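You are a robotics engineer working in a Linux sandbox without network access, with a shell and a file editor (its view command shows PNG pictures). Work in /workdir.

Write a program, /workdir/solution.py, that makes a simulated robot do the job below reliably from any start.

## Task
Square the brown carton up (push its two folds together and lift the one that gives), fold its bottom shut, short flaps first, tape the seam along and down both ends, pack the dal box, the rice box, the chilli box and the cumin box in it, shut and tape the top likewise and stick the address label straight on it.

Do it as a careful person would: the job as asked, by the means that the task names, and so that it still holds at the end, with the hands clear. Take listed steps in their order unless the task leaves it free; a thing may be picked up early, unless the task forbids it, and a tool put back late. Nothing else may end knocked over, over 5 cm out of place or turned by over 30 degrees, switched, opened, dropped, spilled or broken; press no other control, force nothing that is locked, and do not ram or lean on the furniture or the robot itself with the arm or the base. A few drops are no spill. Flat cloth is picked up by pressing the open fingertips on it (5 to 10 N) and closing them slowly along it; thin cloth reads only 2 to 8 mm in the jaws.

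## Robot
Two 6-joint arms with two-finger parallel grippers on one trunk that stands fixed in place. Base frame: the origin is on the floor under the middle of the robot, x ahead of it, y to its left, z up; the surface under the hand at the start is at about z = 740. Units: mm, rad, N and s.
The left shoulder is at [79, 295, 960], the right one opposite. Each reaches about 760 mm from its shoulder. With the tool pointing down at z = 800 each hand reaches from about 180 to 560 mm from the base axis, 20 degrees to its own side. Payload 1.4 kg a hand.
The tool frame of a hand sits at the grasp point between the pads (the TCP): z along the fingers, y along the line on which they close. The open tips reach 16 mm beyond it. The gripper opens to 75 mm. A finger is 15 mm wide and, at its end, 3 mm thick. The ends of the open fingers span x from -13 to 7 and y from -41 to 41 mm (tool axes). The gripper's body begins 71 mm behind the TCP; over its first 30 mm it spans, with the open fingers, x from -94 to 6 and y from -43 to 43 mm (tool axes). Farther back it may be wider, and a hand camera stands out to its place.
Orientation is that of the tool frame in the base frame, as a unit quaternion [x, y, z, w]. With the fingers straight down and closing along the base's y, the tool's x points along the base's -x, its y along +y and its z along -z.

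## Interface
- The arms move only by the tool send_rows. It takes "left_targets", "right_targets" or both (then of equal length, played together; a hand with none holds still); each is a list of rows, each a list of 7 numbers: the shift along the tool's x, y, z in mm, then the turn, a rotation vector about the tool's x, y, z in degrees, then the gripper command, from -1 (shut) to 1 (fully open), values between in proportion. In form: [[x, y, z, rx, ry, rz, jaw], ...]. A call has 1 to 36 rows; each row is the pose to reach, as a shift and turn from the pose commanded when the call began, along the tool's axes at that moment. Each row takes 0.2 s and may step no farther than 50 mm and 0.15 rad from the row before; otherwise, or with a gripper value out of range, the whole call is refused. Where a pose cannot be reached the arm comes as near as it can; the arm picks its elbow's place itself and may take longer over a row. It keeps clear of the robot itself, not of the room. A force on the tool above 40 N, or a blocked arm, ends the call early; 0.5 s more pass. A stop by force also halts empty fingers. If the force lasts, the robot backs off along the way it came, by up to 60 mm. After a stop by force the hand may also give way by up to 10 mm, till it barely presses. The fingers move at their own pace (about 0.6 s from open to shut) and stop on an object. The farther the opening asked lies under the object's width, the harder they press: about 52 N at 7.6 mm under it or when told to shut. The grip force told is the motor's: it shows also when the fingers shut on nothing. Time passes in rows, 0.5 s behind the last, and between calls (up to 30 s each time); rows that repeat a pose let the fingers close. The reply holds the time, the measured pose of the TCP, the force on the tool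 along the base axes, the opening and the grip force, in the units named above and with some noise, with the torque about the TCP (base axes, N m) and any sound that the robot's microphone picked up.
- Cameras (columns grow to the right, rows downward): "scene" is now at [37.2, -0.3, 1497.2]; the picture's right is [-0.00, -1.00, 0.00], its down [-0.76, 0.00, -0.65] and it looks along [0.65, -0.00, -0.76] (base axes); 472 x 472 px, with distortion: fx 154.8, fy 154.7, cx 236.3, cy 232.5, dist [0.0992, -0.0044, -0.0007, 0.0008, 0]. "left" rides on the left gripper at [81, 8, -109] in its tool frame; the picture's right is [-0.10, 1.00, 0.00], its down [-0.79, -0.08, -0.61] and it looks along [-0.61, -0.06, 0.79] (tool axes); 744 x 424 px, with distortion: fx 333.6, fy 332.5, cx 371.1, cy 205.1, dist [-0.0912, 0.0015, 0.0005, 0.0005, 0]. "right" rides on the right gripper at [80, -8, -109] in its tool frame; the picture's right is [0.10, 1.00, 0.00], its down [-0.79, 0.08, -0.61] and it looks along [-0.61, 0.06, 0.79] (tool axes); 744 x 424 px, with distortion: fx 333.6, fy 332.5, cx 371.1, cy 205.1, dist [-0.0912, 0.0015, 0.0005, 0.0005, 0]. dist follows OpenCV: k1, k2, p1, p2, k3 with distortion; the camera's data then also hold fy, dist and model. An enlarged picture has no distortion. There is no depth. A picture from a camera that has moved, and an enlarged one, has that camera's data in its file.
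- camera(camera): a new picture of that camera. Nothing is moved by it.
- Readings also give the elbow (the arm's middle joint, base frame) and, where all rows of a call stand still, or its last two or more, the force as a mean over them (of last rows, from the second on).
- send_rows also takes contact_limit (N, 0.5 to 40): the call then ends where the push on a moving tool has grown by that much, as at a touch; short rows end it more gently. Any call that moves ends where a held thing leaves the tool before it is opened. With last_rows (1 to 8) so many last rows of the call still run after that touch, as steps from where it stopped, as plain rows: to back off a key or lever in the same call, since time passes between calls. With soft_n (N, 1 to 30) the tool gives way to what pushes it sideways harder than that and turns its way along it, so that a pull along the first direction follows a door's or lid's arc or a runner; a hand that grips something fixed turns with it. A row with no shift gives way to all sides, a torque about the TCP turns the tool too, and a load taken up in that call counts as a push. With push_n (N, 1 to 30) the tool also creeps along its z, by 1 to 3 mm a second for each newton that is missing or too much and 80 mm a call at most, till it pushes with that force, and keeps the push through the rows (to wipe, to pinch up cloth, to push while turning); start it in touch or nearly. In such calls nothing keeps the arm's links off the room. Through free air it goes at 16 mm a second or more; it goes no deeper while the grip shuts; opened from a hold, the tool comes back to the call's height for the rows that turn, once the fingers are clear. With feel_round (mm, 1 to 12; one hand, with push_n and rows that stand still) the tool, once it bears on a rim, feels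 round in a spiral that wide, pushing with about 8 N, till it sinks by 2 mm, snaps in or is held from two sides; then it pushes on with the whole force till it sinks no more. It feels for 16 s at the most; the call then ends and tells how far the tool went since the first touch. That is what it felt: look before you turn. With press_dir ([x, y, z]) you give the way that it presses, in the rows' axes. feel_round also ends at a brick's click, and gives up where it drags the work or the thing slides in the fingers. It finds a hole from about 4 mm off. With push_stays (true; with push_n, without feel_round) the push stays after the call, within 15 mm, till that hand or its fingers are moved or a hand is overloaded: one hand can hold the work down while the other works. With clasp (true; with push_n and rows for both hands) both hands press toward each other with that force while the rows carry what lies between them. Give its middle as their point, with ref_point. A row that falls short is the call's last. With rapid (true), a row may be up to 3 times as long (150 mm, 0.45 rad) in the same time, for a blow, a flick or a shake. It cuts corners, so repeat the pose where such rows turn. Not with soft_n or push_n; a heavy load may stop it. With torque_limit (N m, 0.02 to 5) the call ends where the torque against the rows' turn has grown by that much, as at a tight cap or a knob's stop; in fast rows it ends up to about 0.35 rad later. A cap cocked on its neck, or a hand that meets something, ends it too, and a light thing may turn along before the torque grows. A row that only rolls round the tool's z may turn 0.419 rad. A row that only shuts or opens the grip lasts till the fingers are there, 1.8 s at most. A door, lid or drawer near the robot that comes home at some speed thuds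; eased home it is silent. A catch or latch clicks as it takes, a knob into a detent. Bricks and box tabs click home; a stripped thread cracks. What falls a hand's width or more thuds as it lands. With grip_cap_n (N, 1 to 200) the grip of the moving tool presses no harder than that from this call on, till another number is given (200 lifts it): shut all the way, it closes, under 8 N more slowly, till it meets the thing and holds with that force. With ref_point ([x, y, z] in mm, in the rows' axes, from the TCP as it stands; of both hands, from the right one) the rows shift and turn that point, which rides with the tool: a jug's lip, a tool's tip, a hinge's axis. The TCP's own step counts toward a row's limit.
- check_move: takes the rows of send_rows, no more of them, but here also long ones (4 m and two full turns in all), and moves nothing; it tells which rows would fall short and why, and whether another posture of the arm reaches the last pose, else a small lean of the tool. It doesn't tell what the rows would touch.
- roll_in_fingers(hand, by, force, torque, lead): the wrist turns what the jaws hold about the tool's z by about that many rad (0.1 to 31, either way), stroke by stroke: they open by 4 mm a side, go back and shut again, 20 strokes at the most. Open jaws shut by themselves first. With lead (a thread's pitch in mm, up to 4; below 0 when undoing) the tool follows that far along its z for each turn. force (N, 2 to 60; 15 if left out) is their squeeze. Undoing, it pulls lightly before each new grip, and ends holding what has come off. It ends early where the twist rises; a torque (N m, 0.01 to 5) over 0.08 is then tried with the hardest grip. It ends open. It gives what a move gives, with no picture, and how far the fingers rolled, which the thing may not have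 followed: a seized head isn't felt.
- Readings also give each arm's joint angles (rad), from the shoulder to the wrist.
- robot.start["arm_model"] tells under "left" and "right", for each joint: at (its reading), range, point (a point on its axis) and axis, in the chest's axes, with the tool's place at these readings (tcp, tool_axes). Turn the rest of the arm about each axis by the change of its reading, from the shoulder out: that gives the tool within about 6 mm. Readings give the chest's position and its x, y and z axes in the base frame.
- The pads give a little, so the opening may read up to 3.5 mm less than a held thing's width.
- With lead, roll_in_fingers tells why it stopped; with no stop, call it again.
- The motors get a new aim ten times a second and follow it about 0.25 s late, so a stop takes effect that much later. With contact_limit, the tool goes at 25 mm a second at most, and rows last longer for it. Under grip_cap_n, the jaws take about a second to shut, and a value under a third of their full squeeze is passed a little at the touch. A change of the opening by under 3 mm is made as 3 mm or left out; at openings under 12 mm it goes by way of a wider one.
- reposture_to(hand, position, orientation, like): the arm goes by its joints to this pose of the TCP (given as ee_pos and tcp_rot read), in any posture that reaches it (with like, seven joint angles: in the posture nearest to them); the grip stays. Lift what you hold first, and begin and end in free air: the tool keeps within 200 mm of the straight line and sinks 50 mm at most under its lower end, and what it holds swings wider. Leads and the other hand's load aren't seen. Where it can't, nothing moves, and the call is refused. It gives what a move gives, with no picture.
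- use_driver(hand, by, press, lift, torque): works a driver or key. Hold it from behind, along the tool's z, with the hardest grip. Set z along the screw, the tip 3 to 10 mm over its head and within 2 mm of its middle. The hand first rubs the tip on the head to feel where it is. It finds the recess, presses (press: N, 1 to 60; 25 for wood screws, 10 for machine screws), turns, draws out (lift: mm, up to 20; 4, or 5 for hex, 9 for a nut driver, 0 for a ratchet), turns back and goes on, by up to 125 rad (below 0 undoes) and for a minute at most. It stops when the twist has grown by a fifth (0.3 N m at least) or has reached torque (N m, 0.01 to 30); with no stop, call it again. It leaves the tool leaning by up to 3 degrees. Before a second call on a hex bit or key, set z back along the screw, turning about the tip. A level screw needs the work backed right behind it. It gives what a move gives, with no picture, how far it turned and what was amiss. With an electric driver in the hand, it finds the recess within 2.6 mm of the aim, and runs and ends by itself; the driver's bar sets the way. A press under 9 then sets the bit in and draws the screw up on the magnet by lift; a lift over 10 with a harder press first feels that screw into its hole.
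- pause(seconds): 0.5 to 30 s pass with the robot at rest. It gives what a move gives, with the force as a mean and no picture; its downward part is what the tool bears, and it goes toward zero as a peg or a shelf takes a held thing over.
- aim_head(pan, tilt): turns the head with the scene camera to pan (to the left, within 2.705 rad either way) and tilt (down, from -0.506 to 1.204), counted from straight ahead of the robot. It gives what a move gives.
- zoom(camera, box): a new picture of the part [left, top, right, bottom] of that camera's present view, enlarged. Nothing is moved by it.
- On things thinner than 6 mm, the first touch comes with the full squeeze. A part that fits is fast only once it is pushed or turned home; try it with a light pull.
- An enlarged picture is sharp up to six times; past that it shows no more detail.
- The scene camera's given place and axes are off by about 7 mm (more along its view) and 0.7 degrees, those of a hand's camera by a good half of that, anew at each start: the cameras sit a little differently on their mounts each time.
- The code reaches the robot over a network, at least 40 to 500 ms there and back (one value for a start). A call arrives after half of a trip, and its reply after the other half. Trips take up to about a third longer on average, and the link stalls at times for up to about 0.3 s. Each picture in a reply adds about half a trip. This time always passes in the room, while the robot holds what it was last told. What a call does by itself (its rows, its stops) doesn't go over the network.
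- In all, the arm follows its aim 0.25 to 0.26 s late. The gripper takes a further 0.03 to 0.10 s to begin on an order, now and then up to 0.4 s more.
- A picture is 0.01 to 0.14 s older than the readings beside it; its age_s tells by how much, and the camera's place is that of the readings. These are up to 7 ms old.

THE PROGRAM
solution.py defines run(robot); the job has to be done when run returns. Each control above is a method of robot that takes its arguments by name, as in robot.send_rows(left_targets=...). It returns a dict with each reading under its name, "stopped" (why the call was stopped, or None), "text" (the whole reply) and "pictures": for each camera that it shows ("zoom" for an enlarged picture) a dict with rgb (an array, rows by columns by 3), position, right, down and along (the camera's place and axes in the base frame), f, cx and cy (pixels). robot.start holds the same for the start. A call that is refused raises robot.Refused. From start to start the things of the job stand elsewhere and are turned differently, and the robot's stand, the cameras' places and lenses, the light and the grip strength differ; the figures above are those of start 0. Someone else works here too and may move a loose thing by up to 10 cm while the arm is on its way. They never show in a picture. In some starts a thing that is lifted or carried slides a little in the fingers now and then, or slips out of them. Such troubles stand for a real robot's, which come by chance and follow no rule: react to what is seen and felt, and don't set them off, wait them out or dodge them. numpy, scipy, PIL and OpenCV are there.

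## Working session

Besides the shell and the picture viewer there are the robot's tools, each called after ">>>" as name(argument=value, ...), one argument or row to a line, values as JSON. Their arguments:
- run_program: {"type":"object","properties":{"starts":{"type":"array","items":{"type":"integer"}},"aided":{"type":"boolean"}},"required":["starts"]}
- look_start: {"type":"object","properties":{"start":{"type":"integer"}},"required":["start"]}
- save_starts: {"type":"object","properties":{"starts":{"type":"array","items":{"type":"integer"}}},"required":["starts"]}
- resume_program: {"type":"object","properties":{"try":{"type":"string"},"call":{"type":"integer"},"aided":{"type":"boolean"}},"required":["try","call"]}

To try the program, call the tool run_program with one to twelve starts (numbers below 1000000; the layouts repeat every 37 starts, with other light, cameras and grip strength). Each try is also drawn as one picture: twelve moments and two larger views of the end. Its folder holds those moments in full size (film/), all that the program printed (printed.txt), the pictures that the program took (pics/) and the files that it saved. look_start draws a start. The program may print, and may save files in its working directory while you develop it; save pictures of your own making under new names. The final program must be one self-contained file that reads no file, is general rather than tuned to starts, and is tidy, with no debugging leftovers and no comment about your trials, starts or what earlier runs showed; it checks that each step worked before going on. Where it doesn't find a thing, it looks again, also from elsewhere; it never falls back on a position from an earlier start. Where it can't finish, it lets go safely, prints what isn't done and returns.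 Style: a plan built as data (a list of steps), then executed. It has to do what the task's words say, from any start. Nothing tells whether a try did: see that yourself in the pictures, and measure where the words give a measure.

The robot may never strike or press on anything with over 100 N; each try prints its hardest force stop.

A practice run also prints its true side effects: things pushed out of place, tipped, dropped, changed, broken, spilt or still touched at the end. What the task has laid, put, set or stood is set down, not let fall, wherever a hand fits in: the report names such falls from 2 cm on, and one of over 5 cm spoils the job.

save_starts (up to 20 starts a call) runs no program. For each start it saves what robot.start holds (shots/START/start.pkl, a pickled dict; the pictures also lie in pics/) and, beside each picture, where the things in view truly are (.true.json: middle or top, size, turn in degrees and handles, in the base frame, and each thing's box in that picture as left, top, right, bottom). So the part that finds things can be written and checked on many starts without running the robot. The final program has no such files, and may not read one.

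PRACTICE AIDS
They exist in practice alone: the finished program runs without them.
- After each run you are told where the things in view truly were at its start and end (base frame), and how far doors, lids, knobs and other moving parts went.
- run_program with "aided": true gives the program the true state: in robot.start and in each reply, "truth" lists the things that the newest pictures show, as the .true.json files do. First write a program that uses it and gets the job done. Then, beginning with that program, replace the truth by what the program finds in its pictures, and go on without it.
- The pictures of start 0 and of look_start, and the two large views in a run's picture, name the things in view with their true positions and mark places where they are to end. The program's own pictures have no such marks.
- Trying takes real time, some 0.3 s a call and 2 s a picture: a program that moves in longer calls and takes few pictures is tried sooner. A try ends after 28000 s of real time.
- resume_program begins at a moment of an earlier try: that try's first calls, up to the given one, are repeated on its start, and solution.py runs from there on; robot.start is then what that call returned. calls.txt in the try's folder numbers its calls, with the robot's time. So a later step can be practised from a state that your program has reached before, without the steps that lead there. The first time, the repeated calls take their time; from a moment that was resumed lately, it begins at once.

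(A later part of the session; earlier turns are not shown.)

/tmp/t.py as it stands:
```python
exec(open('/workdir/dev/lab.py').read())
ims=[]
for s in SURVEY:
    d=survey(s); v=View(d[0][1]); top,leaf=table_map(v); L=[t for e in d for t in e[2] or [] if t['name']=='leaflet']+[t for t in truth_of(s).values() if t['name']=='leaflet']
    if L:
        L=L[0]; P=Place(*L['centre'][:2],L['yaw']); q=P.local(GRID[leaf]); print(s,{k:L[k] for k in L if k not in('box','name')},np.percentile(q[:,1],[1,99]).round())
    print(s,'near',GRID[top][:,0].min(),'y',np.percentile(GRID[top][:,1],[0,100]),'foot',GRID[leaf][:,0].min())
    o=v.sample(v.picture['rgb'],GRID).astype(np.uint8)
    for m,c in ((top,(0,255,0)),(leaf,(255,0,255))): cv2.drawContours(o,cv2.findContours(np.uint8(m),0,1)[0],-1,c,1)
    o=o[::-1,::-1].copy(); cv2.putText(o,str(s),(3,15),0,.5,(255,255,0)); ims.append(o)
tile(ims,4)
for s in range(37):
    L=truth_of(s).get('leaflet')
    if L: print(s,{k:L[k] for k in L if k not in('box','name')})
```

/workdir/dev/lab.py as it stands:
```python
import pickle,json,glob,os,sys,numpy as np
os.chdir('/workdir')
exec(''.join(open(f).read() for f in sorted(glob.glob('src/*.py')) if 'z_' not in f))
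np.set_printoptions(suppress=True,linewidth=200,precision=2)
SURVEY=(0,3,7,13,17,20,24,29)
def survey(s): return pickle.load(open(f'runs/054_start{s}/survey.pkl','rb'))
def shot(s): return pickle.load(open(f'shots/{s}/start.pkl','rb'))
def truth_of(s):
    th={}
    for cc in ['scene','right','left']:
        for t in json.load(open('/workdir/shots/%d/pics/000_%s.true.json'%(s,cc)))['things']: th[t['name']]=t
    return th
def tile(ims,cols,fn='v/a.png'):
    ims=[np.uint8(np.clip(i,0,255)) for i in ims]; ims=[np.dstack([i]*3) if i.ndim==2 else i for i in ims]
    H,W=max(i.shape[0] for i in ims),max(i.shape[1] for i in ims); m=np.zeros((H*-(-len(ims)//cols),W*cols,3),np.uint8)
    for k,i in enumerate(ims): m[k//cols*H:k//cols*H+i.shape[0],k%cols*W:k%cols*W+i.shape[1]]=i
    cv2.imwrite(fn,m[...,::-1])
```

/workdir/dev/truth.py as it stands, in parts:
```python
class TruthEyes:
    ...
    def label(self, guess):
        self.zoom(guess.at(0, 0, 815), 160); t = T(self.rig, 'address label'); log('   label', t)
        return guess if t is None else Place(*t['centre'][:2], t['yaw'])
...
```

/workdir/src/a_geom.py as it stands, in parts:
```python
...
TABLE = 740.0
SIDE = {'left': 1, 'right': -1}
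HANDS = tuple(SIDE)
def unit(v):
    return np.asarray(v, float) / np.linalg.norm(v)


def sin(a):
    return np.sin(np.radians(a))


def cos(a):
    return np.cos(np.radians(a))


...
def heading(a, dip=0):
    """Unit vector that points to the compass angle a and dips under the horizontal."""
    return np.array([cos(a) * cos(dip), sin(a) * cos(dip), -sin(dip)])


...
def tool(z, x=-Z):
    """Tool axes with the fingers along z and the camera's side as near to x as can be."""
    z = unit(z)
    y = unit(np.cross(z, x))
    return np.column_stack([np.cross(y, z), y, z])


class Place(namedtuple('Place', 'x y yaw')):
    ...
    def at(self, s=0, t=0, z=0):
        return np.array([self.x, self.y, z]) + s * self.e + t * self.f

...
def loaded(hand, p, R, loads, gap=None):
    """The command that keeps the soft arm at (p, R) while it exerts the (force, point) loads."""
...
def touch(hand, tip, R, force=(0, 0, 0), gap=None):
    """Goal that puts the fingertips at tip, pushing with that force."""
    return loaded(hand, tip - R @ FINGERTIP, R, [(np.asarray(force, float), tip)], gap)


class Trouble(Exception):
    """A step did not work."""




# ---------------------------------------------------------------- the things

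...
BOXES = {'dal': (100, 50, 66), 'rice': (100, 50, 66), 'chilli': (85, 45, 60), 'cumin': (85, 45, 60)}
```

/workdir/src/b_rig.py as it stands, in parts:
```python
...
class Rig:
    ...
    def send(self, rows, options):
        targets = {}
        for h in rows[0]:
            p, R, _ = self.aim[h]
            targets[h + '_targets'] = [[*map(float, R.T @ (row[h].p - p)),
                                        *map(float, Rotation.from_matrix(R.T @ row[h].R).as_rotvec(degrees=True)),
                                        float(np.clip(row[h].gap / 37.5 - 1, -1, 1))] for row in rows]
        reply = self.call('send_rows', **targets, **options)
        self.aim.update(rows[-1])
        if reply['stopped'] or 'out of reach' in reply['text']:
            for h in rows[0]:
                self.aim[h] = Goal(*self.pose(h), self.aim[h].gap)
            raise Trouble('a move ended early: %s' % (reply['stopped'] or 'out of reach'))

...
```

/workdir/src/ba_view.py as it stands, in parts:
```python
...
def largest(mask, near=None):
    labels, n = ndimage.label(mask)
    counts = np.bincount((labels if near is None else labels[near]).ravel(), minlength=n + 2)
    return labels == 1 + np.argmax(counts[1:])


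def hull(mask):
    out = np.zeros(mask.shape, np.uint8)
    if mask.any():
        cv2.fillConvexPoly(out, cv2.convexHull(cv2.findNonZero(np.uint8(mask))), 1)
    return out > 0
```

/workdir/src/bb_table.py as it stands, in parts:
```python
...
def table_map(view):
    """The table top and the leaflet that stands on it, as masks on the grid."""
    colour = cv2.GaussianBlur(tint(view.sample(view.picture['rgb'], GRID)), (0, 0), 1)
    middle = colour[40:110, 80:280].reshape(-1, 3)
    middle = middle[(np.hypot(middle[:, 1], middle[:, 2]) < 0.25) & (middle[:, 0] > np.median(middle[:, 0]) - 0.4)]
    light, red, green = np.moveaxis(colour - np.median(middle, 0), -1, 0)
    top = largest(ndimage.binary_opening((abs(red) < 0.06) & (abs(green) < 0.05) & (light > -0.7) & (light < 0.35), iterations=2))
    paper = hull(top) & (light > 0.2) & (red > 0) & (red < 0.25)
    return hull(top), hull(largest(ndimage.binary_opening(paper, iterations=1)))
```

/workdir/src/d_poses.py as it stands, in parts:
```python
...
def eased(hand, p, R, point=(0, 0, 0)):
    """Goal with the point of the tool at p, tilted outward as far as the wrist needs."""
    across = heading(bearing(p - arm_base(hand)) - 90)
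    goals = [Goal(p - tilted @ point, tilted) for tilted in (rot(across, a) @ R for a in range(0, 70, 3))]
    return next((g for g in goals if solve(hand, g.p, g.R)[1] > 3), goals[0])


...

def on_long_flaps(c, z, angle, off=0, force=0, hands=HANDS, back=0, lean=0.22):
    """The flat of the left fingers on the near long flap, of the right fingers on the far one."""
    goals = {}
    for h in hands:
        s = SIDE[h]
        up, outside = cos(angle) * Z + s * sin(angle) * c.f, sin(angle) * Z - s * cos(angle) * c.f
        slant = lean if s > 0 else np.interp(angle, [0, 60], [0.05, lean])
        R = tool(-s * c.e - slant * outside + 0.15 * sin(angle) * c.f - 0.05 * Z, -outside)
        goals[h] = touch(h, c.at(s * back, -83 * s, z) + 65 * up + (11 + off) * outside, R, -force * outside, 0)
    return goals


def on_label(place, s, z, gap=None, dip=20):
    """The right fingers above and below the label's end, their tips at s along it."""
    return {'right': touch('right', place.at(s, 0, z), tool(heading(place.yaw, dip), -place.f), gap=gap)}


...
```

View /workdir/v/a.png

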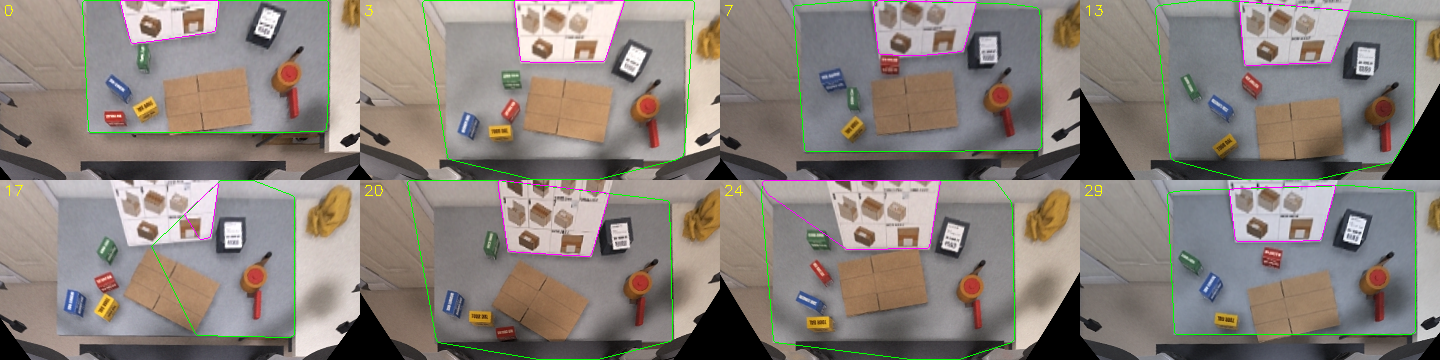

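```bash
cd /workdir; python3 - <<'E'
s=open('src/bb_table.py').read()
a=s.index("    top = largest(ndimage")
s=s[:a]+'''    near = (GRID[..., 0] > 200) & (GRID[..., 0] < 830)
    labels, _ = ndimage.label(ndimage.binary_opening(
        near & (abs(red) < 0.06) & (abs(green) < 0.05) & (light > -0.7) & (light < 0.3), iterations=3))
    top = hull((labels > 0) & (np.bincount(labels.ravel())[labels] > 1500))
    paper = ndimage.binary_erosion(top, iterations=6) & (light > 0.2) & (red > 0) & (red < 0.25)
    return top, hull(largest(ndimage.binary_opening(paper)))
'''
open('src/bb_table.py','w').write(s)
E
sed -i '/^for s in range(37)/,$d; /^    if L:/,+1d' /tmp/t.py; python3 /tmp/t.py
python3 - <<'E'
s=open('/workdir/src/a_geom.py').read()
s=s.replace('''    """A step did not work."""


''','''    """A step did not work."""


class Slipped(Trouble):
    """What a hand carried has left its fingers."""
''')
open('/workdir/src/a_geom.py','w').write(s)
s=open('/workdir/src/b_rig.py').read()
s=s.replace("""            raise Trouble('a move ended early: %s' % (reply['stopped'] or 'out of reach'))""","""            why = reply['stopped'] or 'out of reach'
            raise (Slipped if 'left the tool' in why else Trouble)('a move ended early: ' + why)""")
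open('/workdir/src/b_rig.py','w').write(s)

s=open('/workdir/src/d_poses.py').read()
a=s.index('def on_long_flaps'); b=s.index('def on_label')
s=s[:a]+'''def on_long_flaps(c, z, angle, off=0, force=0, hands=HANDS, back=0):
    """The flat of the left fingers on the near long flap, of the right fingers on the far one."""
    goals = {}
    for h in hands:
        s = SIDE[h]
        up, outside = cos(angle) * Z + s * sin(angle) * c.f, sin(angle) * Z - s * cos(angle) * c.f
        slant = (0.22 if s > 0 else np.interp(angle, [0, 60], [0.05, 0.22])) + s * back / 450
        R = tool(-s * c.e - slant * outside + 0.15 * sin(angle) * c.f - 0.05 * Z, -outside)
        tip = c.at(s * (back + np.interp(angle, [30, 60], [0, 20])), -83 * s, z) + 65 * up + (11 + off) * outside
        goals[h] = touch(h, tip, R, -force * outside, 0)
    return goals


def bridging(c, z, force=0, s=0):
    """The back edge of the right fingers, level, across both short flaps."""
    R = tool(heading(c.yaw + 11, 53), Z)
    return {'right': loaded('right', c.at(55 + s, 12, z) - R @ [-6, 0, 16], R, [(-force * Z, c.at(s, 22, z))], 0)}


def prising(c, angle, floor, force=0, out=0):
    """A fingertip on each fold of the flat carton, the right one raised with its wall by that angle."""
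    give = np.interp(angle, [15, 100], [0, 10])
    tips = {'left': c.at(121 - give + out, 0, floor['left'] + np.interp(angle, [40, 80], [0, 8])),
            'right': c.at(-120 - give - 170 * cos(angle) - out, 0, floor['right'] + 170 * sin(angle))}
    push = force * unit(tips['left'] - tips['right'])
    down = np.interp(angle, [30, 50], [3, 0]) * (force > 0)
    return {'left': touch('left', tips['left'], leaning(c, -np.interp(angle, [15, 80], [40, 50])), -push * [1, 1, 0] - down * Z, 0),
            'right': touch('right', tips['right'], leaning(c, np.interp(angle, [2, 60], [35, 50])), push, 0)}


def leaning(c, angle):
    return tool(sin(angle) * c.e + cos(angle) * heading(c.yaw - 90, 75), -c.f)


def overbending(c, angle, radius=168, force=0):
    """The right fingertip on the raised fold, past the upright."""
    tip = c.at(-130 - radius * cos(angle), 0, TABLE + 4 + radius * sin(angle))
    return {'right': touch('right', tip, leaning(c, np.interp(angle, [101, 135], [50, 25])), -force * Z, 0)}


Grip = namedtuple('Grip', 'turn shift lean')


def on_box(place, name, grip, lift=0, gap=None):
    """The left fingers across a box, shifted and leaning along it."""
    along = heading(place.yaw + grip.turn)
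    R = tool(sin(grip.lean) * along - cos(grip.lean) * Z, along)
    p = place.at(z=TABLE + BOXES[name][2] - 14 + lift) + grip.shift * along
    return {'left': eased('left', p, R)._replace(gap=gap)}


'''+s[b:]
open('/workdir/src/d_poses.py','w').write(s)
E
```

```text
0 near 335.0 y [-745.  460.] foot 780.0
3 near 205.0 y [-725.  475.] foot 685.0
7 near 240.0 y [-710.  485.] foot 720.0
13 near 205.0 y [-775.  450.] foot 670.0
17 near 210.0 y [-575.  605.] foot 680.0
20 near 205.0 y [-665.  535.] foot 625.0
24 near 205.0 y [-575.  630.] foot 650.0
29 near 225.0 y [-780.  430.] foot 690.0
```

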